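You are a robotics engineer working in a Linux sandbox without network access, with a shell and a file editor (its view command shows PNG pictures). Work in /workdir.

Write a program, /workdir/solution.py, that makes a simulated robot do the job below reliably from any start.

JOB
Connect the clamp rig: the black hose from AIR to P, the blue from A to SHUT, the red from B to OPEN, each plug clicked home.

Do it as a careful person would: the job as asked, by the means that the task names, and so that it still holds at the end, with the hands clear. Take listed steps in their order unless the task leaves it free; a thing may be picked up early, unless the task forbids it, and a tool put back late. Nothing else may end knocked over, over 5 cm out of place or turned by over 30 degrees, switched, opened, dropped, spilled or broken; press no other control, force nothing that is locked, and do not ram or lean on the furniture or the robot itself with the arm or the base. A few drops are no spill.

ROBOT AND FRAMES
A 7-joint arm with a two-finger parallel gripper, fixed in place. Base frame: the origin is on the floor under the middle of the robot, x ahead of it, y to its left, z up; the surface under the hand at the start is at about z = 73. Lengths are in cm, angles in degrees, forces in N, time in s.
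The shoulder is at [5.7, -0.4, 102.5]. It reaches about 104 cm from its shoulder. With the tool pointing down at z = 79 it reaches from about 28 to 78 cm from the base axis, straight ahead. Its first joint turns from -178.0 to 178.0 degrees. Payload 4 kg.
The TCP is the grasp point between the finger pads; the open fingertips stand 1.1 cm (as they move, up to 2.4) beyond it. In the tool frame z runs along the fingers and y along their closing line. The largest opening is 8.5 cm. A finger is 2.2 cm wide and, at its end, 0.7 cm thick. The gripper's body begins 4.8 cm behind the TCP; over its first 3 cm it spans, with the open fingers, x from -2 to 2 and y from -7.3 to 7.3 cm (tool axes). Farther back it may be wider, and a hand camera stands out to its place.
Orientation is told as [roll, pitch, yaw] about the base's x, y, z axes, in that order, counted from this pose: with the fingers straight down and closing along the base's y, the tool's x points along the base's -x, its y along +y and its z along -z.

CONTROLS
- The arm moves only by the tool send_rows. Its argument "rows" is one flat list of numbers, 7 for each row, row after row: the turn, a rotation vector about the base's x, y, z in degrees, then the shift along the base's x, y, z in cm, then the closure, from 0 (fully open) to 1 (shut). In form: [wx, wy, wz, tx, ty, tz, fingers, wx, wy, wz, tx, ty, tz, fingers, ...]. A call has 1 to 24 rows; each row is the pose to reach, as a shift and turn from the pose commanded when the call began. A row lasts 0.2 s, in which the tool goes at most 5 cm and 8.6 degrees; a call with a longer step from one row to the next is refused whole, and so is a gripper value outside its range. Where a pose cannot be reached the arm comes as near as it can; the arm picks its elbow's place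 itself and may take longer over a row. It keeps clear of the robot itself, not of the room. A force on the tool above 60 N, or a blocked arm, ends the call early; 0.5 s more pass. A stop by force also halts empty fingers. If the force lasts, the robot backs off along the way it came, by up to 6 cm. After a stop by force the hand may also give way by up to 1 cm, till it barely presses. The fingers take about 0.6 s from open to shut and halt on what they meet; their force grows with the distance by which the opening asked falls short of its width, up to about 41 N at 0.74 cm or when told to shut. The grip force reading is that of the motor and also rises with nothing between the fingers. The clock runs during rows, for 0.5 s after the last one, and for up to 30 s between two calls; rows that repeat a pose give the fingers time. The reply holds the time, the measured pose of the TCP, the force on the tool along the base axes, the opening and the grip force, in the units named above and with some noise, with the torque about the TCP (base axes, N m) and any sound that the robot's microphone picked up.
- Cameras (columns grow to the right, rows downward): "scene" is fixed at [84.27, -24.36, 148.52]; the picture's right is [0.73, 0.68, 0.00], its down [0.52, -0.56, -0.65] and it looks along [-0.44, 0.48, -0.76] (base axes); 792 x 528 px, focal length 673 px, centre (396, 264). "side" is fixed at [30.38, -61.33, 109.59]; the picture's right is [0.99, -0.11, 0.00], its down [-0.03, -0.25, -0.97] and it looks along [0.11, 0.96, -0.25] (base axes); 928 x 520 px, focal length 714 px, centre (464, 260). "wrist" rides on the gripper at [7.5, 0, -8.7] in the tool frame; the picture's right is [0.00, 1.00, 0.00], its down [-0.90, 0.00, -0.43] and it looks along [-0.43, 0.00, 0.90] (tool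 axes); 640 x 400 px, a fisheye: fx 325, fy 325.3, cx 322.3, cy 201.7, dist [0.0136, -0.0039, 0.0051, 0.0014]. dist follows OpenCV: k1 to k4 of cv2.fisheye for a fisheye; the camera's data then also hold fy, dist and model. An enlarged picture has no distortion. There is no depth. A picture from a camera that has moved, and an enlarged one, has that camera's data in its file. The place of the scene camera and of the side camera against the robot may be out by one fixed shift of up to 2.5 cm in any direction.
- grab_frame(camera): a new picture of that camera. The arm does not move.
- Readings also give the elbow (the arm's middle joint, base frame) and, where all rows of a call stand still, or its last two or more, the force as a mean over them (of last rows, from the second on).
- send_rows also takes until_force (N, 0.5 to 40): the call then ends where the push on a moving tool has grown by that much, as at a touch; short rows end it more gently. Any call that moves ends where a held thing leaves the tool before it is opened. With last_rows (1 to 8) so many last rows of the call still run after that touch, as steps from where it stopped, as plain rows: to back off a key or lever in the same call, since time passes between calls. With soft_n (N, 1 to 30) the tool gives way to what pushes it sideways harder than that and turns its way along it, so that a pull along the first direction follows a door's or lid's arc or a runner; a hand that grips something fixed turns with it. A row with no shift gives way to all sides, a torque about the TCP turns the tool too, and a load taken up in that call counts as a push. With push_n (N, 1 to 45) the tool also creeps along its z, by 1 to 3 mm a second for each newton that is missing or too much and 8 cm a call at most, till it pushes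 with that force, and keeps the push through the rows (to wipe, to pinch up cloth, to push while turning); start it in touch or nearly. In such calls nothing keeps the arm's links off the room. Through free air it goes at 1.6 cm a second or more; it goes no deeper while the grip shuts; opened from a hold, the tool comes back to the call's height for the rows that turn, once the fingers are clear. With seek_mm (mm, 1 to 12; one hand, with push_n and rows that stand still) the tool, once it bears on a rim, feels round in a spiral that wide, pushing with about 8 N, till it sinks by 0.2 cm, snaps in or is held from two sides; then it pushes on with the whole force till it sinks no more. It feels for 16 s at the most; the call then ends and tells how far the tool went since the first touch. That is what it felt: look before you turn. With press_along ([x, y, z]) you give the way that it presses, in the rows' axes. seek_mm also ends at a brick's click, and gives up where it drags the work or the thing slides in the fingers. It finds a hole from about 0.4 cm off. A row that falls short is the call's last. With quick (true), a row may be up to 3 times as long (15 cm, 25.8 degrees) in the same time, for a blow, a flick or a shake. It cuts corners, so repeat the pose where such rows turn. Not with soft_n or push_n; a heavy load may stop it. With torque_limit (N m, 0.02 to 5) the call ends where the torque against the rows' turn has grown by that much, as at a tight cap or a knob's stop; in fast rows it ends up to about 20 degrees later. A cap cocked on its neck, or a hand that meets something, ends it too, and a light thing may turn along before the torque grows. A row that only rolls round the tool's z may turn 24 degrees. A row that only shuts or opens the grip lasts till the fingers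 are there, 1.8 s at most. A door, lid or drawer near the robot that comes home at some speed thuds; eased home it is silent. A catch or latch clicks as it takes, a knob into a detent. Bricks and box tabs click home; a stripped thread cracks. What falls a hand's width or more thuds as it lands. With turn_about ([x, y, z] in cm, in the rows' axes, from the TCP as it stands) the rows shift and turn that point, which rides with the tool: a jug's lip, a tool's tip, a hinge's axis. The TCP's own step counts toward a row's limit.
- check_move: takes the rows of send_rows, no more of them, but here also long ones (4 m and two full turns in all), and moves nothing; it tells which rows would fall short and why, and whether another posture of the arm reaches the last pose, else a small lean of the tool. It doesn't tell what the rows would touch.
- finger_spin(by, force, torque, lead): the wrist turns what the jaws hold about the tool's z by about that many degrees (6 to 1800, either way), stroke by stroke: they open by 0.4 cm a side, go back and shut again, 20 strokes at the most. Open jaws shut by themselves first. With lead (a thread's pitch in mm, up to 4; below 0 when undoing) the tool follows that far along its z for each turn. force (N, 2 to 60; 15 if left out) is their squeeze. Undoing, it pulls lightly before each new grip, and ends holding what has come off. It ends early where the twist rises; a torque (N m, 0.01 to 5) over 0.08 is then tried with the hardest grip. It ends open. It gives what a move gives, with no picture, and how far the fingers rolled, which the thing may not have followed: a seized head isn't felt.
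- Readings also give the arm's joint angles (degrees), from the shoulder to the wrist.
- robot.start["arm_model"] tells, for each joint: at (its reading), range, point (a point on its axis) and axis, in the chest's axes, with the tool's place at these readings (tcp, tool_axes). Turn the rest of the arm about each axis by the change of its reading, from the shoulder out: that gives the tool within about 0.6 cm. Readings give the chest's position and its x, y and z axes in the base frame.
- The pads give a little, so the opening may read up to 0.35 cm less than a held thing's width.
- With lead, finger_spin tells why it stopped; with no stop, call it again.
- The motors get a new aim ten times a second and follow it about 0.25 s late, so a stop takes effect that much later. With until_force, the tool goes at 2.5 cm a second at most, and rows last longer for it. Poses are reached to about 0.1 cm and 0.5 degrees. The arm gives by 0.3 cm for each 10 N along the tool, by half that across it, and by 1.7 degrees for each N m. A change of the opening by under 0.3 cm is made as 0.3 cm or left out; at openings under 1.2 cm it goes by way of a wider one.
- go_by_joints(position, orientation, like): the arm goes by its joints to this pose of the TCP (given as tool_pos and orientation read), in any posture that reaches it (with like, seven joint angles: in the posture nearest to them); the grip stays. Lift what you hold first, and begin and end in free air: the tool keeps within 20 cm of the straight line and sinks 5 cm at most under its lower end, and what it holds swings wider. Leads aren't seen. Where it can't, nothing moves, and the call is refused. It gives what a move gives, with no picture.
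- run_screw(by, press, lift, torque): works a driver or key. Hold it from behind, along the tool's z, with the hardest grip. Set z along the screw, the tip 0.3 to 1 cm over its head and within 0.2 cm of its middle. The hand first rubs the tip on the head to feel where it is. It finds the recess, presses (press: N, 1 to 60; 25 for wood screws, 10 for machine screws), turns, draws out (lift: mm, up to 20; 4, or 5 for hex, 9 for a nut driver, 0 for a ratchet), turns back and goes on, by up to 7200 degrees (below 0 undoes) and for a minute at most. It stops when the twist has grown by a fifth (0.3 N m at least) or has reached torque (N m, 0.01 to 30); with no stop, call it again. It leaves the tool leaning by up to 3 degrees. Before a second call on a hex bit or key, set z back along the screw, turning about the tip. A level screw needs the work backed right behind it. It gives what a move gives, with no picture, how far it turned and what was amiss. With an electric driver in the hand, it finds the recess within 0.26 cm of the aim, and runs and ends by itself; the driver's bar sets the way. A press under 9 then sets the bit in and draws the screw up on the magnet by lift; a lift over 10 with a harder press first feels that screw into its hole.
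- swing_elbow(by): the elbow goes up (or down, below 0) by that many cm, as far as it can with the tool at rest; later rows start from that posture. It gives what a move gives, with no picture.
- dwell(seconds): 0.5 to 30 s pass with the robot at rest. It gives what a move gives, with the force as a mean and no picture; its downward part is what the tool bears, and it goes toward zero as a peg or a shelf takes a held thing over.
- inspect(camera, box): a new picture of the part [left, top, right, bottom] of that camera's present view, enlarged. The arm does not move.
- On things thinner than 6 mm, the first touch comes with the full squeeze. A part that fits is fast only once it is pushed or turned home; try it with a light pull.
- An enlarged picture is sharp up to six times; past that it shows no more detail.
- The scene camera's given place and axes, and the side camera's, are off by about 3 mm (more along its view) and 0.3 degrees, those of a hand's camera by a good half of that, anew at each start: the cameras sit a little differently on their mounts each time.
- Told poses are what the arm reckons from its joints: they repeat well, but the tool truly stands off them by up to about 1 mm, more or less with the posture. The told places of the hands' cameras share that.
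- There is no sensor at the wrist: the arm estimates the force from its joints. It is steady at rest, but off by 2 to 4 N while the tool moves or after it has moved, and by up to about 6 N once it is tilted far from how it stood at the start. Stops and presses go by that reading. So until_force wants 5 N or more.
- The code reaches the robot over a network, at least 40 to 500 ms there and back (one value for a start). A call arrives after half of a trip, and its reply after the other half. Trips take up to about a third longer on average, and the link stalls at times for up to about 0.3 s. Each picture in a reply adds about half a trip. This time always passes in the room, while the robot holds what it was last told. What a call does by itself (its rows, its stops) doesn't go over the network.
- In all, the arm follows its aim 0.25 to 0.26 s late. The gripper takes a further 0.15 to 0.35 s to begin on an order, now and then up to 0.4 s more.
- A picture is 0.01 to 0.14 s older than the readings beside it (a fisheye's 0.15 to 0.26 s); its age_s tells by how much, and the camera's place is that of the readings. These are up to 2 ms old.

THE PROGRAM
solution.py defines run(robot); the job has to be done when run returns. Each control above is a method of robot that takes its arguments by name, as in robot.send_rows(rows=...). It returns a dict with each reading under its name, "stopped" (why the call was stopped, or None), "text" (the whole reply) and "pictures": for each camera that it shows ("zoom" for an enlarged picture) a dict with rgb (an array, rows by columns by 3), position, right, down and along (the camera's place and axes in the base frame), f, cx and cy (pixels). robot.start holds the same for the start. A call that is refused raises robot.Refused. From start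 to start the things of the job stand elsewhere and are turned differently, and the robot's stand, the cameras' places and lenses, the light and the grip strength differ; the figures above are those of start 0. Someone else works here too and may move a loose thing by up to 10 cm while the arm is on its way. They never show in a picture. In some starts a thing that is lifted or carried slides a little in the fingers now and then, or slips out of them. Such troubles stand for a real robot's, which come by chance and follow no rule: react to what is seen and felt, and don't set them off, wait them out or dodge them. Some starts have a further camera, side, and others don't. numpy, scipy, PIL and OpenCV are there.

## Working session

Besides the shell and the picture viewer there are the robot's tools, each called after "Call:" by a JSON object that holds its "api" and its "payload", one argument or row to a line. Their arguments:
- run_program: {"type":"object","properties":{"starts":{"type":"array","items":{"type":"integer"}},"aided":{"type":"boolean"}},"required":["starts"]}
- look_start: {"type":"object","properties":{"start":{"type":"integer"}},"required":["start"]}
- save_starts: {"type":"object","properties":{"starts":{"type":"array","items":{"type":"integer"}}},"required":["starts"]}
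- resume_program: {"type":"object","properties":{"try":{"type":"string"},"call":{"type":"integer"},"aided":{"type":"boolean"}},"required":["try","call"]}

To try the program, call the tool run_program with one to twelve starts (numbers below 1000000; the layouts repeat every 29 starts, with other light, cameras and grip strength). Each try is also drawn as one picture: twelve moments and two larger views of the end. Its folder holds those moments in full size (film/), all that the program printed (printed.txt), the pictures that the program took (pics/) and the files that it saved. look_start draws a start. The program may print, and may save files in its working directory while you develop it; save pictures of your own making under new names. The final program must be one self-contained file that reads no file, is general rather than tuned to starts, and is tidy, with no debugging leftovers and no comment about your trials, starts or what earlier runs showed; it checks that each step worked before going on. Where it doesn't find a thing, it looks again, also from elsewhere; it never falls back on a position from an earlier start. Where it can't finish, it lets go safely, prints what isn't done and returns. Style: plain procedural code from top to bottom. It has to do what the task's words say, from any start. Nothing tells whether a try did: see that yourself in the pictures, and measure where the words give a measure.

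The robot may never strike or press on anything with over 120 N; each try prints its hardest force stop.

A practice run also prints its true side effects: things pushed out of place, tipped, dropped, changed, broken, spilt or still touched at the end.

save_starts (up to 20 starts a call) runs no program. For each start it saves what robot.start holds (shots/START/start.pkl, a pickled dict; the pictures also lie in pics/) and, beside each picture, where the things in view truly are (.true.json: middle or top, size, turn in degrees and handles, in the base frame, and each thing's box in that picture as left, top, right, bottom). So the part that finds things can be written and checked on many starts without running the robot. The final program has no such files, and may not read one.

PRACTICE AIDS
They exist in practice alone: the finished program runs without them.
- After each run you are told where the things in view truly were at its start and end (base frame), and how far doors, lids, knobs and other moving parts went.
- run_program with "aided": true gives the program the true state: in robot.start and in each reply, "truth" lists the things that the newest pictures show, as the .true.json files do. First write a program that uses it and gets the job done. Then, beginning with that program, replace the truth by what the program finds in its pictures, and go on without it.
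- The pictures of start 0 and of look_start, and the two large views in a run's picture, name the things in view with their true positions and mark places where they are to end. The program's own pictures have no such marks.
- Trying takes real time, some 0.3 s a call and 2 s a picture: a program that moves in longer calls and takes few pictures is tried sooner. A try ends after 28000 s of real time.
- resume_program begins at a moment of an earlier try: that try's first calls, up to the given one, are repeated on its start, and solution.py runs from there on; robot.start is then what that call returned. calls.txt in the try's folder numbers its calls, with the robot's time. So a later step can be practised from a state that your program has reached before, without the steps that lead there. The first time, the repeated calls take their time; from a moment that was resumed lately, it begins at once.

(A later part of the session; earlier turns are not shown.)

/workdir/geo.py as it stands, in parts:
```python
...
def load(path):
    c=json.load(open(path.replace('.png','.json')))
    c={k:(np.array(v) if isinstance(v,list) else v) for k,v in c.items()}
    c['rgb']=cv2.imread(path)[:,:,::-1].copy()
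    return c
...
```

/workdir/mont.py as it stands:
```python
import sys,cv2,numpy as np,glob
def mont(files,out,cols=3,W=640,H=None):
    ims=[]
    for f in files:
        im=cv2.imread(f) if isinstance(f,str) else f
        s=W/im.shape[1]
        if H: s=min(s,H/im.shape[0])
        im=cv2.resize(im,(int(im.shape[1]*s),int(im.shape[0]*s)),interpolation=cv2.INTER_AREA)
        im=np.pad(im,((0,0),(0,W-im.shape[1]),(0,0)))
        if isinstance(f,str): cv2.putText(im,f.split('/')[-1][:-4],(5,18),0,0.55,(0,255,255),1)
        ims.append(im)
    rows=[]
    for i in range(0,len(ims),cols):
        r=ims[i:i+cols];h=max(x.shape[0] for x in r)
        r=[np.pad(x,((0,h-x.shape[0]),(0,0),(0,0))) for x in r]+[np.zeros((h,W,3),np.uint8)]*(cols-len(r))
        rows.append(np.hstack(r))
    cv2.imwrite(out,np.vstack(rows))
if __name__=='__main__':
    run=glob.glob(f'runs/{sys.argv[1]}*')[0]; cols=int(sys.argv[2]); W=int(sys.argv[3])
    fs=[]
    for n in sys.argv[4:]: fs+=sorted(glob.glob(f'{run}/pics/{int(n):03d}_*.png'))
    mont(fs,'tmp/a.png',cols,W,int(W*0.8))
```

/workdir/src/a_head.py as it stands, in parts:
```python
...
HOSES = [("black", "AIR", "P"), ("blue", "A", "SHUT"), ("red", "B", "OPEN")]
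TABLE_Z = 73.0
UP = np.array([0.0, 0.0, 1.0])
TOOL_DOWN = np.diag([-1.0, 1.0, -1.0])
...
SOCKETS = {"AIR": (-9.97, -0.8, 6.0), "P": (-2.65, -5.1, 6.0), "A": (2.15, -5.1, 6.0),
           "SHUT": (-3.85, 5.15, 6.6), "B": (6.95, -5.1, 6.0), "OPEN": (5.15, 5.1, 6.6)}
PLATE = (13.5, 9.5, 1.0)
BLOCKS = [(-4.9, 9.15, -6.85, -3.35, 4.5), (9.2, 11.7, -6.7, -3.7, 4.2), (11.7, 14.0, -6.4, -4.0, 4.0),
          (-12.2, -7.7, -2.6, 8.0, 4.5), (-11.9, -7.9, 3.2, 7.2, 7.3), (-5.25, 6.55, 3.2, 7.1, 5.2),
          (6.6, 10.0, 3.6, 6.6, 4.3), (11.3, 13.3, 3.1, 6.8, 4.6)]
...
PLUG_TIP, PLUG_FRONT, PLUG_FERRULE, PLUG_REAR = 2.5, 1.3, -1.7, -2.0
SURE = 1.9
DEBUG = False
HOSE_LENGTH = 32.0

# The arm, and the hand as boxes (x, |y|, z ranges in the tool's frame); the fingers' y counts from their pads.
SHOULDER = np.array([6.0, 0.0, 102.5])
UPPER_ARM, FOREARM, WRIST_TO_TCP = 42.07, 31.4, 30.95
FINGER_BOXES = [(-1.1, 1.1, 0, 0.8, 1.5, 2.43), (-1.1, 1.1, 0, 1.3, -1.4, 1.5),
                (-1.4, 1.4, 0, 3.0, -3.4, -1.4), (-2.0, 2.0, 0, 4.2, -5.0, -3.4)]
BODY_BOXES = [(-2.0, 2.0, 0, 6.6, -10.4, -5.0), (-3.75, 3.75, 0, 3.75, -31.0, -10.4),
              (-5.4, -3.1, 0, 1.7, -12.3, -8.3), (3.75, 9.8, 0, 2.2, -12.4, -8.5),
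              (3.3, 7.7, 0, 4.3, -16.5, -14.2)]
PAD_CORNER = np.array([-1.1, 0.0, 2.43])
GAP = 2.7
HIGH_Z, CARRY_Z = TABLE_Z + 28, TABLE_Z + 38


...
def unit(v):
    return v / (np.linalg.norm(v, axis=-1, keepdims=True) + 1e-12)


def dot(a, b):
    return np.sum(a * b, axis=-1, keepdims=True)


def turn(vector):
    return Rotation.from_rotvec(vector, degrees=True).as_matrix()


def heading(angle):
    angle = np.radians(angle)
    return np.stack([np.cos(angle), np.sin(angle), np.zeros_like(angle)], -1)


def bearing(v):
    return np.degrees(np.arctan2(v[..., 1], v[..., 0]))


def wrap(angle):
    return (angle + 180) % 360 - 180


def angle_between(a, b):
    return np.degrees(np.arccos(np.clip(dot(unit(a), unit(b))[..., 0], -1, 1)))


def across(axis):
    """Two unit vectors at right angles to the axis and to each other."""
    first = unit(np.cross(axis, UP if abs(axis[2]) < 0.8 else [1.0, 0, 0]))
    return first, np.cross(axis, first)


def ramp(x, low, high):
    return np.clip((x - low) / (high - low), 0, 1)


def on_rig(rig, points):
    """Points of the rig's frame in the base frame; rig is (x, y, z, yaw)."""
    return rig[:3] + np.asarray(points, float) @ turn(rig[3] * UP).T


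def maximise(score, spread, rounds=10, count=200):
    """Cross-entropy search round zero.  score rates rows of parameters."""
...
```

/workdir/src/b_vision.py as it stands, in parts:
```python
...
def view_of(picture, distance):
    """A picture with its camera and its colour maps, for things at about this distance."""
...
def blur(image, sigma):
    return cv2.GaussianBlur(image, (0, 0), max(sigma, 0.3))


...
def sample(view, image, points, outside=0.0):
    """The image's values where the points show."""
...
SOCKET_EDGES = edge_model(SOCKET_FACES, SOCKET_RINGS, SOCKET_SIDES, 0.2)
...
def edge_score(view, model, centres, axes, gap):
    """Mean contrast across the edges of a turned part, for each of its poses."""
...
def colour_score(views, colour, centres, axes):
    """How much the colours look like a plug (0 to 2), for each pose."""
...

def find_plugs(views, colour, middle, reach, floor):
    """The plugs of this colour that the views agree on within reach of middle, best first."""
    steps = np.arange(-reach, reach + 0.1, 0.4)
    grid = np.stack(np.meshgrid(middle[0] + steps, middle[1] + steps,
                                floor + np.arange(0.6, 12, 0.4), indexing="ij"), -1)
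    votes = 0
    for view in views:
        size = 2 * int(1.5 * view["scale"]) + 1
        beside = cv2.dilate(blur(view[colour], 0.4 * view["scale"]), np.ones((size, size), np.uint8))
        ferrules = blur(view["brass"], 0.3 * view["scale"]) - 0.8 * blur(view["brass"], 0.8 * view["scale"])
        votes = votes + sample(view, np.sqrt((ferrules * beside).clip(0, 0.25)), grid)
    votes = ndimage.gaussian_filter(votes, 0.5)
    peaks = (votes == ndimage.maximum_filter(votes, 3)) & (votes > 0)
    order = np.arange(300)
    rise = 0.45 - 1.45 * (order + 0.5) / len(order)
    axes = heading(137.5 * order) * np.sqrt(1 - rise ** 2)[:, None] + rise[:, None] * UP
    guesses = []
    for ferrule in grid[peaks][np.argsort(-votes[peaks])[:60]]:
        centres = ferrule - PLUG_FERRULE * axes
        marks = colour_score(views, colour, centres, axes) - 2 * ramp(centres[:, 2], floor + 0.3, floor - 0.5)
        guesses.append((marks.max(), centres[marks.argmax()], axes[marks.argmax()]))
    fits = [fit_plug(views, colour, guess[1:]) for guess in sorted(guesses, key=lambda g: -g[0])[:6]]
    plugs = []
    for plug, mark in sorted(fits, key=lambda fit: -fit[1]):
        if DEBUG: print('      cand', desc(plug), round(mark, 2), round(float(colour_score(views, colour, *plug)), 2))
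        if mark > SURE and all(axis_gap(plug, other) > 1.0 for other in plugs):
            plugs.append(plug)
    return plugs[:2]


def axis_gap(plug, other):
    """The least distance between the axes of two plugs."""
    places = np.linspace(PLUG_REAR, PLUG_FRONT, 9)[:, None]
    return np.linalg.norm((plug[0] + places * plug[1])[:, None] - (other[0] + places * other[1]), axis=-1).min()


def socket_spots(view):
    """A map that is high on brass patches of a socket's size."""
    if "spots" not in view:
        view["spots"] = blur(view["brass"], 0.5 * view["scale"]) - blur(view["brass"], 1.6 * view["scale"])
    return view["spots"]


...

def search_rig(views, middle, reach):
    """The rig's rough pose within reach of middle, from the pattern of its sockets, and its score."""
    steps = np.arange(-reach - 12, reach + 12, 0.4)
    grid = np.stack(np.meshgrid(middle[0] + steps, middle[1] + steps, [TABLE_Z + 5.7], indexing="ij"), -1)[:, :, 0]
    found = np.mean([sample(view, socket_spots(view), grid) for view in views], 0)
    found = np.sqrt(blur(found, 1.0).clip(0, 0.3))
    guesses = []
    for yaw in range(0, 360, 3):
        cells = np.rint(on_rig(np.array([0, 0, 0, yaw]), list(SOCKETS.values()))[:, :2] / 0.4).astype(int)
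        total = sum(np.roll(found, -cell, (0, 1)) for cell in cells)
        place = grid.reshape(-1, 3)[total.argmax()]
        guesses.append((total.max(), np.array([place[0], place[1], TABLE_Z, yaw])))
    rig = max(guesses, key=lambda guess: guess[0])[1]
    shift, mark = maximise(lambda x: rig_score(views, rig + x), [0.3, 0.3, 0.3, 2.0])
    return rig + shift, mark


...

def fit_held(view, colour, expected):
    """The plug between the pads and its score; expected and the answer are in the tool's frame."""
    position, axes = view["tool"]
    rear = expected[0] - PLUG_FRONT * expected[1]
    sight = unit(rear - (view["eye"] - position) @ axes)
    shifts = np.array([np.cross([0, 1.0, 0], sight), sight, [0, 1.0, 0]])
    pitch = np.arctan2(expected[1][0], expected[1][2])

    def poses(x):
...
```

```bash
cd /workdir; python3 - <<'E'
import re
s=open('src/b_vision.py').read()
old=s[s.index('def find_plugs('):s.index('def axis_gap(')]
new='''def guess_plugs(views, colour, middle, reach, height):
    """Rough plugs, the likeliest first, from places where the views show a ferrule beside this colour."""
    steps = np.arange(-reach, reach + 0.1, 0.4)
    grid = np.stack(np.meshgrid(middle[0] + steps, middle[1] + steps,
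                                TABLE_Z + np.arange(0.6, height, 0.4), indexing="ij"), -1)
    votes = 0
    for view in views:
        size = 2 * int(1.5 * view["scale"]) + 1
        beside = cv2.dilate(blur(view[colour], 0.4 * view["scale"]), np.ones((size, size), np.uint8))
        ferrules = blur(view["brass"], 0.3 * view["scale"]) - 0.8 * blur(view["brass"], 0.8 * view["scale"])
        votes = votes + sample(view, np.sqrt((ferrules * beside).clip(0, 0.25)), grid)
    votes = ndimage.gaussian_filter(votes, 0.5)
    peaks = (votes == ndimage.maximum_filter(votes, 3)) & (votes > 0)
    order = np.arange(300)
    rise = 0.45 - 1.45 * (order + 0.5) / len(order)
    axes = heading(137.5 * order) * np.sqrt(1 - rise ** 2)[:, None] + rise[:, None] * UP
    guesses = []
    for ferrule in grid[peaks][np.argsort(-votes[peaks])[:120]]:
        centres = ferrule - PLUG_FERRULE * axes
        marks = colour_score(views, colour, centres, axes) - 2 * ramp(centres[:, 2] - TABLE_Z, 0.3, -0.5)
        guesses.append((marks.max(), (centres[marks.argmax()], axes[marks.argmax()])))
    return [plug for _, plug in sorted(guesses, key=lambda guess: -guess[0])]


def find_plugs(views, colour, middle, reach, known):
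    """The plugs of this colour, other than the known ones, that the views agree on within reach of middle."""
    guesses = [plug for plug in guess_plugs(views, colour, middle, reach, 13) if is_apart(plug, known)]
    plugs = []
    for plug, mark in sorted((fit_plug(views, colour, plug) for plug in guesses[:7]), key=lambda fit: -fit[1]):
        if mark > PLUG_MARK and is_apart(plug, known + plugs):
            plugs.append(plug)
    return plugs[:2 - len(known)]


'''
s=s.replace(old,new)
old=s[s.index('def axis_gap('):s.index('def socket_spots(')]
new='''def is_apart(plug, others):
    """Whether the plug overlaps none of the others."""
    places = np.linspace(PLUG_REAR, PLUG_FRONT, 9)[:, None]
    points = (plug[0] + places * plug[1])[:, None]
    return all(np.linalg.norm(points - (centre + places * axis), axis=-1).min() > 1.0 for centre, axis in others)


'''
s=s.replace(old,new)
s=s.replace('''def fit_held(''','''def fit_socket(views, top):
    """The top of the socket that the views show near this place, and its score."""
    def score(tops, gap):
        return np.mean([edge_score(view, SOCKET_EDGES, tops, UP + 0 * tops, gap) for view in views], 0)

    steps = np.arange(-0.6, 0.61, 0.08)
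    tops = top + np.stack(np.meshgrid(steps, steps, steps[2:-2]), -1).reshape(-1, 3)
    top = tops[np.argmax(score(tops, 0.06) - 0.05 * np.linalg.norm(tops - top, axis=1))]
    for gap in (0.04, 0.02):
        shift, mark = maximise(lambda x: score(top + x, gap), [2 * gap] * 3, 7, 120)
        top = top + shift
    return top, mark


def fit_held(''')
s=s.replace('''def search_rig(views, middle, reach):''','''def search_rig(views, middle, reach):''')
open('src/b_vision.py','w').write(s)
s=open('src/a_head.py').read()
s=s.replace('SURE = 1.9\nDEBUG = False\nHOSE_LENGTH = 32.0\n','HOSE_LENGTH = 32.0\n\n# The scores above which the pictures are taken to show a thing.\nPLUG_MARK, HELD_MARK, RIG_MARK, SOCKET_MARK = 2.7, 5.0, 0.5, 0.3\n')
open('src/a_head.py','w').write(s)
E
cat > t14.py <<'E'
from dev import *
L=pickle.load(open('tmp/layouts.pkl','rb'))
t=time.time()
for s in range(40):
    st=pickle.load(open(f'shots/{s}/start.pkl','rb')); rig,pl=L[s%29]; out=[]
    for cam in ('scene','wrist'):
        p=st['pictures'][cam]; v=view_of(p,np.linalg.norm(np.array(p['position'])-rig[:3]))
        for col in pl:
            g=guess_plugs([v],col,rig,62,0.8)
            g=[q for q in g if np.linalg.norm(q[0]-rig[:3])>12 and 25<np.hypot(*(q[0]-SHOULDER)[:2])<78]
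            k=[i for i,q in enumerate(g) if min(np.linalg.norm((q[0]-r[0])[:2]) for r in pl[col])<6]
            out.append(f"{k[0] if k else '-'}")
    print(s,' '.join(out),end=' | ')
print(time.time()-t)
E
python3 t14.py; python3 - <<'E'
import pickle
st=pickle.load(open('/workdir/shots/0/start.pkl','rb')); print([j['range'] for j in st['arm_model']['joints']] if isinstance(st['arm_model'],dict) and 'joints' in st['arm_model'] else st['arm_model'])
print({k:v for k,v in st['pictures']['wrist'].items() if k!='rgb'})
E
```

```text
0 2 0 0 0 0 0 | 1 0 0 0 0 0 0 | 2 0 0 0 0 0 0 | 3 0 0 0 0 0 0 | 4 0 0 0 17 0 0 | 5 0 0 0 0 0 0 | 6 0 0 0 1 0 0 | 7 0 0 0 0 0 0 | 8 0 0 0 0 0 0 | 9 0 0 0 0 0 0 | 10 19 0 0 0 0 0 | 11 0 0 0 0 0 0 | 12 0 0 0 0 0 0 | 13 0 0 0 0 - 0 | 14 0 0 0 0 0 0 | 15 0 0 0 0 0 0 | 16 0 0 0 0 0 0 | 17 0 0 0 0 0 0 | 18 0 0 0 0 0 0 | 19 0 0 0 1 0 0 | 20 0 0 0 0 0 0 | 21 0 0 0 0 0 0 | 22 3 0 0 0 0 0 | 23 0 0 0 0 0 0 | 24 0 0 0 2 1 0 | 25 0 0 0 0 0 0 | 26 0 0 0 0 1 0 | 27 0 0 0 0 0 0 | 28 0 0 0 - - 0 | 29 0 0 0 0 0 0 | 30 0 0 0 0 0 0 | 31 0 0 0 0 0 0 | 32 3 0 0 0 1 0 | 33 0 0 0 0 0 0 | 34 0 0 0 0 0 0 | 35 0 0 0 0 0 0 | 36 0 0 0 0 0 0 | 37 0 0 0 1 0 0 | 38 0 0 0 0 0 0 | 39 0 0 0 0 0 0 | 16.278114557266235
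{'at': [-36.93, 23.81, -63.27, 88.82, 21.41, 80.62, 152.07], 'range': [[-175.0, 175.0], [-126.0, 126.0], [-175.0, 175.0], [2.0, 145.0], [-175.0, 175.0], [-117.0, 117.0], [-175.0, 175.0]], 'point': [[6.0, 0.0, -12.84], [5.68, -0.43, 0.0], [12.08, -6.04, 19.25], [18.63, -10.6, 38.72], [36.56, -0.44, 35.56], [45.79, 4.46, 33.84], [45.78, 4.49, 17.1]], 'axis': [[0.0, 0.0, 1.0], [0.6009, 0.7993, 0.0], [-0.3227, 0.2426, -0.9149], [-0.3829, 0.8505, 0.3606], [-0.8721, -0.4616, 0.1627], [-0.4677, 0.8839, 0.0004], [-0.0001, -0.0005, 1.0]], 'slides': [False, False, False, False, False, False, False], 'tcp': [45.78, 4.5, 2.89], 'tool_axes': [[-1.0, 0.0008, -0.0001], [0.0008, 1.0, 0.0005], [0.0001, 0.0005, -1.0]]}
{'position': array([ 38.29,   4.5 , 114.11]), 'right': array([7.e-04, 1.e+00, 3.e-04]), 'down': array([ 9.030e-01, -8.000e-04,  4.295e-01]), 'along': array([ 0.4295,  0.    , -0.903 ]), 'f': 325.0, 'cx': 322.3, 'cy': 201.7, 'fy': 325.3, 'dist': array([ 0.0136, -0.0039,  0.0051,  0.0014]), 'model': 'fisheye', 'age_s': 0.205}
```

```bash
cd /workdir; python3 - <<'E'
s=open('src/a_head.py').read()
s=s.replace("HIGH_Z, CARRY_Z = TABLE_Z + 28, TABLE_Z + 38\n","TETHER_Z, HIGH_Z, CARRY_Z = TABLE_Z + 17, TABLE_Z + 28, TABLE_Z + 38\nHOVER = 5.5\nTOO_COSTLY = 13.0\n")
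s=s.replace('''def heading(angle):''','''def turn_between(axes, other):
    return Rotation.from_matrix(other @ np.swapaxes(axes, -1, -2)).as_rotvec(degrees=True)


def heading(angle):''')
s=s.replace('''def across(axis):''','''def span(a, b):
    """The level distance between two places."""
    return np.linalg.norm(a[..., :2] - b[..., :2], axis=-1)


def at_height(position, z):
    return position * [1, 1, 0] + z * UP


def across(axis):''')
open('src/a_head.py','w').write(s)
E
cat > src/c_plan.py <<'E'
# ---------------------------------------------------------------- poses and paths

def twist(axes):
    """The yaw that the tool would have if it were tilted to point straight down."""
    x, z = axes[..., 0], axes[..., 2]
    return bearing((z - UP) * x[..., 2:] / (z[..., 2:] - 1) - x)


def upright_tool(yaw):
    forward = -heading(yaw)
    return np.stack([forward, np.cross(-UP, forward), -UP + 0 * forward], -1)


def winding(pose):
    """How far the last joint is turned from its upper limit, which lies at about 0."""
    return (bearing(pose[0] - SHOULDER) - twist(pose[1])) % 360


def within_reach(position, nearest, farthest):
    """The position, drawn in or out to this range of distances from the arm's first axis."""
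    radius = span(position, SHOULDER)[..., None]
    return position + heading(bearing(position - SHOULDER)) * (radius.clip(nearest, farthest) - radius)


def blend(pose, other, part):
    """The poses that lie this part of the way from one to the other."""
    return pose[0] + part * (other[0] - pose[0]), turn(part * turn_between(pose[1], other[1])) @ pose[1]


def along(poses):
    """The poses with others in between."""
    return [blend(a, b, part) for a, b in zip(poses, poses[1:]) for part in (0, 0.35, 0.7)] + poses[-1:]


def orbit(pivot, start, end, arc, spin):
    """Upright poses from the start pose to the end position that go round the pivot by arc and turn by spin."""
    poses = []
    for part in np.linspace(0, 1, 2 + int(max(abs(arc) / 30, abs(spin) / 60)))[1:]:
        radius = span(start[0], pivot) * (1 - part) + span(end, pivot) * part
        position = pivot + radius * heading(bearing(start[0] - pivot) + part * arc)
        poses.append((at_height(position, start[0][2] * (1 - part) + end[2] * part),
                      upright_tool(twist(start[1]) + part * spin)))
    return poses


def holding(plug, side, hold):
    """The tool's pose when it has the plug as in hold and leans off the plug's axis towards side."""
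    def frame(axis, towards):
        towards = unit(towards - dot(towards, axis) * axis)
        return np.stack(np.broadcast_arrays(axis, towards, np.cross(axis, towards)), -1)

    axes = frame(plug[1], side) @ np.swapaxes(frame(hold[1], np.cross([0, 1.0, 0], hold[1])), -1, -2)
    return plug[0] - (axes @ hold[0][..., None])[..., 0], axes


def pad_hold(pitch, depth):
    """A plug in the tool's frame, at this pitch to the fingers and so deep inside the pads' corner."""
    sin, cos = np.sin(np.radians(pitch)), np.cos(np.radians(pitch))
    axis, side = np.array([sin, 0, cos]), np.array([cos, 0, -sin])
    return PAD_CORNER + depth * side + min(depth * sin / cos - min(0.6, depth / sin / cos / 2), 0.5) * axis, axis


def seated_plug(rig, socket):
    return on_rig(rig, SOCKETS[socket]) + PLUG_FRONT * UP, -UP


def over_socket(top, height, lean, hold):
    """The tool's pose with the plug upright and its tip this high over a socket's top."""
    return holding((top + (PLUG_TIP + height) * UP, -UP), heading(lean), hold)


def way_in(pose, axis):
    """The poses by which the empty hand comes down to this one at a plug: high and upright, near, there."""
    steep = max(-axis[2], 0)
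    back = unit((1 - steep) * UP - steep * pose[1][..., 2])
    near = pose[0] + 6.5 * back, pose[1]
    high = within_reach(at_height(near[0] + 5 * back, HIGH_Z), 30, 58)
    return [(high, upright_tool(twist(pose[1]))), near, pose]


# ---------------------------------------------------------------- what is in the way

def arch(plug, other):
    """Points on the hose between two plugs."""
    t = np.linspace(0, 1, 40)[:, None]
    a, b = plug[0] + PLUG_REAR * plug[1], other[0] + PLUG_REAR * other[1]
    spread = 2.5 * heading(bearing(b - a))
    for pull in np.arange(4, 30):
        c, d = a - pull * plug[1] - spread, b - pull * other[1] + spread
        points = (1 - t) ** 3 * a + 3 * t * (1 - t) ** 2 * c + 3 * t ** 2 * (1 - t) * d + t ** 3 * b
        if np.linalg.norm(np.diff(points, axis=0), axis=1).sum() > HOSE_LENGTH:
            break
    return points


def balls(points, radius):
    return np.column_stack([points, np.full(len(points), radius)])


def plug_balls(plug):
    return balls(plug[0] + np.array([-1.6, -0.8, 0, 0.8])[:, None] * plug[1], 0.72)


def obstacles(rig, seated, socket=None):
    """Balls (x, y, z, radius) for what is hard, less the given socket, and for the hoses that are in place."""
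    tops = [(x, y, top) for x0, x1, y0, y1, top in BLOCKS
            for x in np.linspace(x0, x1, int(x1 - x0) + 2) for y in np.linspace(y0, y1, int(y1 - y0) + 2)]
    hard = [balls(on_rig(rig, tops), 0.0)]
    hard += [balls(on_rig(rig, [top]) - 0.7 * UP, 0.8) for name, top in SOCKETS.items() if name != socket]
    hard += [plug_balls(seated_plug(rig, name)) for name in seated if name != socket]
    soft = [np.zeros((1, 4))]
    soft += [balls(arch(seated_plug(rig, a), seated_plug(rig, b)), 0.3) for _, a, b in HOSES if {a, b} <= seated]
    return np.vstack(hard), np.vstack(soft)


def floor_under(rig, points, blocks=()):
    """The height of the table, the rig's plate or one of these blocks under the points."""
    x, y, _ = np.moveaxis((points - rig[:3]) @ turn(rig[3] * UP), -1, 0)
    heights = [top * (x > x0 - 0.3) * (x < x1 + 0.3) * (y > y0 - 0.3) * (y < y1 + 0.3)
               for x0, x1, y0, y1, top in [PLATE, *blocks]]
    return rig[2] + np.max(heights, 0)


def hand_boxes():
    """The hand, its fingers GAP apart, as boxes of (x, |y|, z) ranges."""
    fingers = np.array(FINGER_BOXES) + np.array([0, 0, 1, 1, 0, 0]) * GAP / 2
    return np.vstack([fingers, BODY_BOXES]).reshape(-1, 3, 2).astype(np.float32)


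def clearance(pose, things):
    """The least gap between the hand and the balls; it is below zero where they overlap."""
    x, y, z = np.moveaxis((things[:, :3] - pose[0][..., None, :]) @ pose[1], -1, 0).astype(np.float32)
    y, least = abs(y), np.inf
    for (x0, x1), (y0, y1), (z0, z1) in hand_boxes():
        sideways = np.maximum(y0 - y, y - y1) if y0 else y - y1
        outside = np.maximum(np.maximum(x0 - x, x - x1), np.maximum(z0 - z, z - z1))
        least = np.minimum(least, np.maximum(outside, sideways))
    return np.min(least - things[:, 3], -1)


# ---------------------------------------------------------------- choosing a grasp

def reach_cost(pose):
    """0 where the arm takes the pose with ease, and 20 or more where it cannot."""
    line = pose[0] - WRIST_TO_TCP * pose[1][..., 2] - SHOULDER
    length = np.linalg.norm(line, axis=-1, keepdims=True)
    line = unit(line)
    foot = (UPPER_ARM ** 2 - FOREARM ** 2 + length ** 2) / (2 * length)
    radius = np.sqrt(np.maximum(UPPER_ARM ** 2 - foot ** 2, 0))
    rise = unit(UP - dot(UP, line) * line)
    bend = 180
    for swivel in (-40, -20, 0, 20, 40):
        out = np.cos(np.radians(swivel)) * rise + np.sin(np.radians(swivel)) * np.cross(line, rise)
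        forearm = (length - foot) * line - radius * out
        bend = np.minimum(bend, angle_between(forearm, pose[1][..., 2]) + 0.15 * abs(swivel))
    return (np.interp(length[..., 0], [25, 26, 33, 67, 72, 73], [22, 2, 0, 0, 1, 21])
            + np.interp(bend, [105, 116, 122], [0, 1.5, 21.5]))


def path_cost(rig, poses, hard, soft):
    """How hard the poses are to reach, and how near they bring the hand to things."""
    corners = np.array([(x, sign * y, z) for xs, ys, zs in hand_boxes()
                        for x in xs for y in ys for z in zs for sign in (-1, 1)])
    worst = 0
    for pose in poses:
        points = pose[0][..., None, :] + corners @ np.swapaxes(pose[1], -1, -2)
        height = points[..., 2] - floor_under(rig, points)
        tips, rest = height[..., :32].min(-1), height[..., 32:].min(-1)
        gap = np.minimum(clearance(pose, hard), rest - 0.4)
        worst = np.maximum(worst, np.stack([
            reach_cost(pose), 20 * ramp(tips, 0.05, -0.3), np.interp(gap, [-0.2, 0.3, 1.3], [22.5, 2.5, 0]),
            4 * ramp(clearance(pose, soft), 1.0, -0.5)]))
    return worst.sum(0)


def footprint_cost(views, pose):
    """How much hose the pictures show where the fingertips would come down."""
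    spots = np.array([(x, sign * (GAP / 2 + y), 2.3) for x in (-1, -0.5) for y in (-0.1, 0.4, 0.8) for sign in (-1, 1)])
    points = pose[0][..., None, :] + spots @ np.swapaxes(pose[1], -1, -2)
    seen = [sample(view, view["red"] + view["blue"] + ramp(view["black"], 0.5, 0.9), points) for view in views]
    return 10 * np.min(seen, 0).mean(-1)


def take_costs(rig, seated, plug, others, holds, views):
    """The sides from which the hand may come at a plug, and the cost of each for each hold."""
    hard, soft = obstacles(rig, seated)
    hard = np.vstack([hard] + [plug_balls(other) for other in others])
    if plug[1][2] < -0.5:
        soft = np.vstack([soft] + [balls(arch(plug, other), 0.0) for other in others])
    level, tilted = across(plug[1])
    sides = heading(BEARINGS)[:, :2] @ np.array([level, tilted])
    sides = sides[sides[:, 2] > -0.65]
    costs = []
    for hold in holds:
        pose = holding(plug, sides, hold)
        cost = path_cost(rig, along(way_in(pose, plug[1])), hard, soft)
        costs.append(cost if plug[1][2] < -0.5 else cost + footprint_cost(views, pose) + 2 * (1 - sides[:, 2]))
    return sides, np.array(costs)


def push_cost(rig, seated, socket, partner, hold, leans, heights):
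    """The cost of bringing a plug, held so, down into the socket with the hand leaning towards these bearings."""
    hard, soft = obstacles(rig, seated, socket)
    if partner in seated:
        soft = np.vstack([soft, balls(arch(seated_plug(rig, socket), seated_plug(rig, partner)), 0.0)])
    pose = holding(seated_plug(rig, socket), heading(leans), hold)
    above = [(pose[0] + height * UP, pose[1]) for height in heights]
    return path_cost(rig, along(way_in(pose, -UP))[1:] + above, hard, soft)


def standing_costs(rig, seated, socket):
    """A grid of places round a socket, and how hard it would be to take a plug that stood about there."""
    steps = np.arange(-10.5, 10.6, 1.5)
    spots = on_rig(rig, SOCKETS[socket]) + np.stack(np.meshgrid(steps, steps, [0], indexing="ij"), -1)[:, :, 0]
    spots[..., 2] = floor_under(rig, spots, BLOCKS) + PLUG_TIP
    hard, soft = obstacles(rig, seated | {socket})
    sides = heading(BEARINGS[::2])
    costs = [path_cost(rig, [holding((spots[:, :, None], -UP), sides, pad_hold(pitch, 0.8))], hard, soft) + extra
             for pitch, extra in ((36, 0.0), (22, 1.5))]
    costs = np.min(costs, (0, -1)).clip(0, 8) + 4 * (spots[..., 2] > rig[2] + 5)
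    return spots, ndimage.gaussian_filter(costs, 0.7)


def tether_arc(rig, seated, socket, partner, plug):
    """The way round its seated end, as a signed angle, by which a hose's free end best gets to its socket."""
    pivot, end = on_rig(rig, SOCKETS[partner]), at_height(on_rig(rig, SOCKETS[socket]), TETHER_Z)
    start, soft = (at_height(plug[0], TETHER_Z), TOOL_DOWN), obstacles(rig, seated)[1]

    def cost(arc):
        gap = min(span(position, soft).min() for position, _ in orbit(pivot, start, end, arc, 0))
        return abs(arc) / 100 + 2 * ramp(gap, 5, 1)

    arc = (bearing(end - pivot) - bearing(plug[0] - pivot)) % 360
    return min(arc, arc - 360, key=cost)


def grasp_options(rig, seated, socket, partner, plugs, views):
    """Ways to take one of the free plugs and push it into the socket, the best first."""
    top, tethered = on_rig(rig, SOCKETS[socket]), partner in seated
    chord = bearing(on_rig(rig, SOCKETS[partner]) - top)
    shapes = [(pitch, depth) for pitch in (21, 27, 33, 39, 45, 51, 57, 63) for depth in (0.5, 0.8)]
    holds = [pad_hold(*shape) for shape in shapes]
    heights = [3, 8] if tethered or not seated else [8, 18, CARRY_Z - TABLE_Z - 8]
    pushes = np.array([push_cost(rig, seated, socket, partner, hold, BEARINGS, heights)
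                       + abs(pitch - 40) / 20 + 2 * (0.8 - depth) for hold, (pitch, depth) in zip(holds, shapes)])
    spots, standing = standing_costs(rig, seated, socket) if not tethered else (None, None)
    options = []
    for plug in plugs:
        others = [seated_plug(rig, partner)] if tethered else [other for other in plugs if other is not plug]
        sides, takes = take_costs(rig, seated, plug, others, holds, views)
        costs = takes[:, :, None] + pushes[:, None]
        for other in others:
            apart = other[0] - plug[0]
            loops = BEARINGS + np.degrees(np.arctan2(np.cross(sides, plug[1]) @ apart, sides @ apart))[:, None]
            costs += (wrap(loops - chord) / 90) ** 2
            if not tethered:
                landings = top + 6.7 * heading(loops) - 2 * heading(BEARINGS)
                costs += ndimage.map_coordinates(standing, np.moveaxis((landings - spots[0, 0]) / 1.5, -1, 0)[:2], order=1)
        taking = holding(plug, sides, holds[6])
        winds = winding(taking)[:, None] + 0 * BEARINGS
        pushing = over_socket(top, 0, BEARINGS, holds[6])
        if tethered:
            arc = tether_arc(rig, seated, socket, partner, plug)
            spins = arc + wrap(twist(pushing[1]) - twist(taking[1])[:, None] - arc)
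            winds = (winds - spins / 2) % 360 + spins / 2
            beyond = np.maximum(abs(winds - 180), abs(winds - spins - 180)) - 175
            costs += np.interp(beyond, [0, 35, 45], [0, 1.5, 20])
        else:
            arc = 0
            spins = wrap(bearing(pushing[0] - SHOULDER) - bearing(plug[0] - SHOULDER)) + winds - winding(pushing)
        for i, j in zip(*np.nonzero(costs.min(0) < TOO_COSTLY)):
            k = costs[:, i, j].argmin()
            options.append({"cost": costs[k, i, j], "plug": plug, "side": sides[i], "hold": holds[k],
                            "lean": BEARINGS[j], "wind": winds[i, j], "spin": spins[i, j], "arc": arc})
    return sorted(options, key=lambda option: option["cost"])


def carry_path(rig, seated, socket, partner, option):
    """The poses from a plug's grasp to its hovering over the socket."""
    plug, top = option["plug"], on_rig(rig, SOCKETS[socket])
    high, near, take = way_in(holding(plug, option["side"], option["hold"]), plug[1])
    drawn = take[0] + 1.5 * UP, take[1]
    hover = over_socket(top, HOVER, option["lean"], option["hold"])
    if partner in seated:
        lifted = at_height(near[0], TETHER_Z), high[1]
        pivot, end = on_rig(rig, SOCKETS[partner]), at_height(hover[0], TETHER_Z)
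        arc = option["arc"] + wrap(bearing(end - pivot) - bearing(lifted[0] - pivot) - option["arc"])
        spin = option["spin"] + wrap(twist(hover[1]) - twist(high[1]) - option["spin"])
        return [drawn, near, lifted] + orbit(pivot, lifted, end, arc, spin) + [hover]
    stage = within_reach(at_height(high[0], CARRY_Z), 38, 46)
    spin = option["spin"] + wrap(twist(hover[1]) - twist(high[1]) - option["spin"])
    above = at_height(hover[0], CARRY_Z if seated else HIGH_Z), hover[1]
    return [drawn, near, high] + orbit(SHOULDER, high, stage, 0, spin) + [(stage, hover[1]), above, hover]


E
sed -i 's/^PLATE = .*/PLATE = (-13.5, 13.5, -9.5, 9.5, 1.0)/; s/^TOOL_DOWN = .*/&\nBEARINGS = np.arange(0, 360, 10.0)/' src/a_head.py
cat > t10.py <<'E'
from dev import *
import dev
L=pickle.load(open('tmp/layouts.pkl','rb'))
dev.footprint_cost=lambda v,p:0
def show(o,rig,plugs):
    h=o['hold']; return f"{o['cost']:.1f} p{[i for i,q in enumerate(plugs) if q is o['plug']][0]} a{np.degrees(np.arctan2(h[1][0],h[1][2])):.0f} L{wrap(o['lean']-rig[3]):.0f}"
t=time.time()
for s in range(29):
    rig,pl=L[s]; rig[2]=73; seated=set(); out=[]
    for col,a,b in HOSES:
        ps=pl[col]; o=grasp_options(rig,seated,a,b,ps,[])
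        if not o: out.append('none'); seated|={a,b}; continue
        o=o[0]; txt=show(o,rig,ps); seated.add(a)
        other=[q for q in ps if q is not o['plug']][0]; ap=other[0]-o['plug'][0]
        bend=np.degrees(np.arctan2(np.cross(o['side'],o['plug'][1])@ap,o['side']@ap))
        U=heading(o['lean']+bend); spot=on_rig(rig,SOCKETS[a])+6.7*U-2*heading(o['lean']); spot[2]=floor_under(rig,spot,BLOCKS)+2.45
        q=[(spot,unit(-UP-0.24*U))]; o2=grasp_options(rig,seated,b,a,q,[]); seated.add(b); l=(spot-rig[:3])@turn(rig[3]*UP)
        if not o2: out.append(txt+' > none'); continue
        o2=o2[0]
        out.append(txt+f' ({l[0]:.0f},{l[1]:.0f}) > '+show(o2,rig,q)+f" g{wrap(bearing(o2['side'])-rig[3]):.0f} w{o2['wind']:.0f} s{o2['spin']:.0f}/{o2['arc']:.0f}")
    print(s,' | '.join(out))
print(time.time()-t)
E
python3 t10.py
```

```text
0 5.2 p1 a45 L176 (-9,-8) > 0.5 p0 a39 L-134 g-174 w119 s44/49 | 6.9 p0 a51 L-14 (-2,-11) > 7.4 p0 a39 L156 g-4 w287 s155/242 | 8.5 p0 a63 L-4 (4,-12) > 6.2 p0 a33 L46 g-3 w277 s45/211
1 2.8 p0 a39 L-2 (-12,-7) > 0.4 p0 a33 L-92 g-173 w97 s85/78 | 6.5 p0 a63 L-32 (-3,-10) > 6.0 p0 a39 L-152 g-41 w303 s245/259 | 7.2 p0 a63 L-32 (2,-10) > 5.8 p0 a39 L178 g-41 w298 s215/239
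2 6.0 p1 a39 L175 (-9,-8) > 0.6 p0 a39 L-135 g-176 w122 s45/50 | 7.1 p0 a45 L-15 (-2,-11) > 7.9 p0 a33 L-45 g-166 w104 s125/242 | 9.3 p0 a63 L-5 (4,-12) > 6.3 p0 a39 L55 g-5 w278 s56/212
3 8.5 p1 a63 L171 (-9,-8) > 0.7 p0 a33 L51 g0 w237 s46/54 | 6.4 p0 a45 L-19 (-2,-11) > 1.1 p0 a39 L151 g-39 w261 s186/246 | 5.8 p1 a39 L-69 (13,-1) > 3.3 p0 a33 L91 g102 w119 s-16/64
4 3.3 p0 a39 L-0 (-12,-7) > 2.9 p0 a45 L50 g-10 w285 s56/76 | 8.5 p0 a51 L-0 (0,-12) > 1.7 p0 a39 L150 g-10 w260 s155/228 | 7.3 p1 a45 L-50 (11,1) > 1.1 p0 a39 L-0 g-59 w309 s64/46
5 5.3 p1 a57 L-175 (-8,-7) > 0.5 p0 a33 L-95 g-136 w51 s44/40 | 6.6 p0 a63 L-25 (-3,-10) > 4.7 p0 a39 L-175 g-35 w292 s215/252 | 7.2 p0 a63 L-25 (2,-10) > 4.4 p0 a39 L-175 g-44 w297 s225/232
6 4.1 p0 a39 L1 (-12,-8) > 0.4 p0 a33 L-89 g-160 w84 s75/75 | 6.6 p0 a63 L-29 (-3,-10) > 5.0 p0 a39 L-149 g-39 w300 s245/255 | 7.4 p0 a57 L-29 (2,-10) > 4.5 p0 a39 L-179 g-39 w294 s215/236
7 5.2 p1 a63 L177 (-9,-8) > 1.3 p0 a33 L47 g17 w267 s25/48 | 7.5 p0 a45 L-13 (-1,-11) > 5.9 p0 a45 L157 g-3 w276 s155/241 | 9.0 p1 a39 L-43 (10,1) > 2.0 p0 a39 L-3 g-52 w317 s54/39
8 8.3 p1 a63 L168 (-10,-8) > 0.6 p0 a39 L-2 g8 w252 s-15/57 | 6.6 p0 a45 L-2 (-0,-12) > 1.3 p0 a39 L148 g-12 w250 s155/229 | 6.5 p1 a27 L-52 (11,0) > 1.5 p0 a39 L-2 g-61 w303 s64/47
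9 6.8 p1 a63 L172 (-9,-8) > 0.7 p0 a33 L42 g2 w257 s35/53 | 7.1 p0 a45 L-8 (-1,-11) > 1.4 p0 a39 L152 g-18 w260 s165/235 | 5.8 p1 a39 L-58 (12,-0) > 2.2 p0 a39 L2 g-67 w311 s74/53
10 8.2 p0 a63 L-43 (-16,-4) > 0.4 p0 a33 L47 g-52 w349 s95/119 | 6.6 p0 a57 L-23 (-2,-10) > 6.9 p0 a39 L-153 g-22 w306 s224/251 | 7.5 p0 a57 L-23 (2,-10) > 6.5 p0 a39 L177 g-22 w300 s194/230
11 4.3 p1 a27 L179 (-8,-8) > 0.6 p0 a39 L-131 g-171 w117 s44/46 | 6.4 p0 a45 L-1 (-0,-12) > 6.0 p0 a39 L159 g9 w272 s145/229 | 8.3 p0 a51 L-1 (5,-12) > 6.0 p0 a45 L39 g-10 w283 s45/208
12 5.2 p1 a63 L175 (-9,-8) > 0.7 p0 a33 L45 g15 w260 s25/50 | 7.6 p0 a51 L-5 (-0,-12) > 2.2 p0 a39 L155 g-5 w266 s155/232 | 7.3 p1 a39 L-45 (10,1) > 2.1 p0 a39 L5 g-54 w313 s64/41
13 3.5 p0 a39 L-2 (-12,-7) > 0.4 p0 a33 L48 g-22 w273 s66/79 | 7.4 p0 a63 L-22 (-2,-11) > 1.2 p0 a39 L148 g-42 w277 s185/249 | 8.0 p1 a63 L-62 (12,-0) > 3.7 p0 a39 L-2 g-71 w309 s74/58
14 5.0 p0 a51 L0 (-12,-7) > 0.8 p0 a39 L0 g-10 w267 s6/76 | 6.7 p0 a45 L-10 (-1,-11) > 1.0 p0 a39 L150 g-30 w265 s176/238 | 6.3 p1 a39 L-60 (12,-0) > 2.3 p0 a39 L0 g-69 w307 s74/56
15 none | 7.0 p0 a45 L-34 (-3,-10) > 2.1 p0 a39 L156 g-63 w285 s215/261 | 6.3 p1 a51 L-64 (12,-1) > 4.0 p0 a39 L-4 g-73 w298 s74/59
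16 5.7 p1 a63 L172 (-9,-8) > 0.7 p0 a33 L42 g12 w261 s25/53 | 7.9 p0 a51 L2 (0,-12) > 1.7 p0 a39 L152 g-7 w264 s155/225 | 7.3 p1 a45 L-48 (11,1) > 1.3 p0 a39 L2 g-57 w312 s64/43
17 6.7 p0 a63 L3 (-11,-8) > 0.6 p0 a39 L3 g-17 w261 s16/71 | 4.7 p0 a39 L-17 (-2,-11) > 1.3 p0 a39 L153 g-37 w259 s186/244 | 5.9 p1 a39 L-67 (12,-1) > 2.9 p0 a39 L3 g-76 w304 s84/61
18 4.5 p0 a39 L5 (-11,-8) > 1.0 p0 a33 L45 g-5 w275 s46/72 | 7.5 p0 a63 L-5 (-0,-12) > 1.1 p0 a39 L155 g-15 w266 s166/232 | 7.5 p1 a63 L-55 (11,0) > 2.0 p0 a39 L5 g-64 w315 s74/50
19 6.1 p1 a63 L-179 (-8,-7) > 1.3 p0 a33 L-129 g-170 w77 s46/44 | 6.2 p0 a57 L-19 (-2,-11) > 1.7 p0 a33 L151 g-39 w284 s186/247 | 6.0 p0 a39 L-29 (2,-10) > 4.3 p0 a39 L-179 g-49 w289 s226/236
20 6.2 p1 a63 L175 (-9,-8) > 0.6 p0 a33 L45 g15 w247 s26/50 | 7.3 p0 a51 L-5 (-0,-12) > 1.1 p0 a39 L155 g-15 w261 s165/232 | 6.4 p1 a45 L-65 (12,-1) > 3.0 p0 a39 L5 g-74 w320 s84/60
21 5.2 p1 a63 L179 (-8,-8) > 0.5 p0 a39 L-121 g-172 w87 s55/46 | 6.7 p0 a57 L-21 (-2,-11) > 4.4 p0 a33 L169 g-41 w296 s206/249 | 7.7 p0 a63 L-21 (3,-11) > 4.2 p0 a39 L179 g-51 w301 s226/228
22 3.2 p0 a27 L1 (-12,-8) > 0.6 p0 a39 L-129 g162 w152 s74/74 | 3.7 p0 a51 L-9 (-1,-11) > 7.8 p0 a33 L-39 g-169 w113 s134/237 | 9.4 p0 a63 L1 (5,-12) > 6.7 p0 a45 L41 g1 w277 s35/207
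23 7.8 p1 a63 L173 (-9,-8) > 0.4 p0 a39 L3 g-56 w293 s57/52 | 6.5 p0 a57 L-37 (-3,-9) > 2.5 p0 a39 L153 g-56 w283 s205/262 | 6.1 p1 a39 L-57 (12,0) > 4.6 p0 a33 L-7 g-66 w297 s64/51
24 4.3 p0 a39 L8 (-11,-8) > 0.4 p0 a33 L48 g-12 w277 s56/69 | 8.2 p0 a63 L-12 (-1,-11) > 1.3 p0 a39 L148 g-22 w271 s165/239 | 7.2 p1 a63 L-62 (12,-0) > 2.1 p0 a39 L-2 g-71 w319 s74/55
25 5.5 p1 a57 L172 (-9,-8) > 0.7 p0 a33 L42 g1 w250 s35/53 | 6.3 p0 a57 L-18 (-2,-11) > 1.2 p0 a39 L152 g-37 w279 s185/245 | 6.2 p1 a45 L-58 (12,-0) > 3.6 p0 a33 L2 g-67 w310 s74/54
26 7.2 p1 a63 L179 (-8,-8) > 1.2 p0 a33 L49 g19 w251 s25/46 | 7.2 p0 a45 L-1 (-0,-12) > 1.8 p0 a39 L149 g-11 w265 s155/229 | 7.3 p1 a39 L-51 (11,0) > 1.3 p0 a39 L-1 g-60 w313 s64/47
27 4.3 p1 a51 L177 (-9,-8) > 0.5 p0 a39 L-133 g-173 w100 s44/48 | 6.8 p0 a57 L-23 (-2,-10) > 3.7 p0 a33 L157 g-22 w288 s174/251 | 7.5 p1 a63 L-53 (11,0) > 1.4 p0 a39 L-3 g-62 w323 s64/47
28 none | 6.8 p0 a45 L-10 (-1,-11) > 1.0 p0 a39 L150 g-29 w270 s175/237 | 6.0 p1 a45 L-60 (12,-0) > 2.1 p0 a39 L0 g-70 w312 s75/55
76.69185256958008
```

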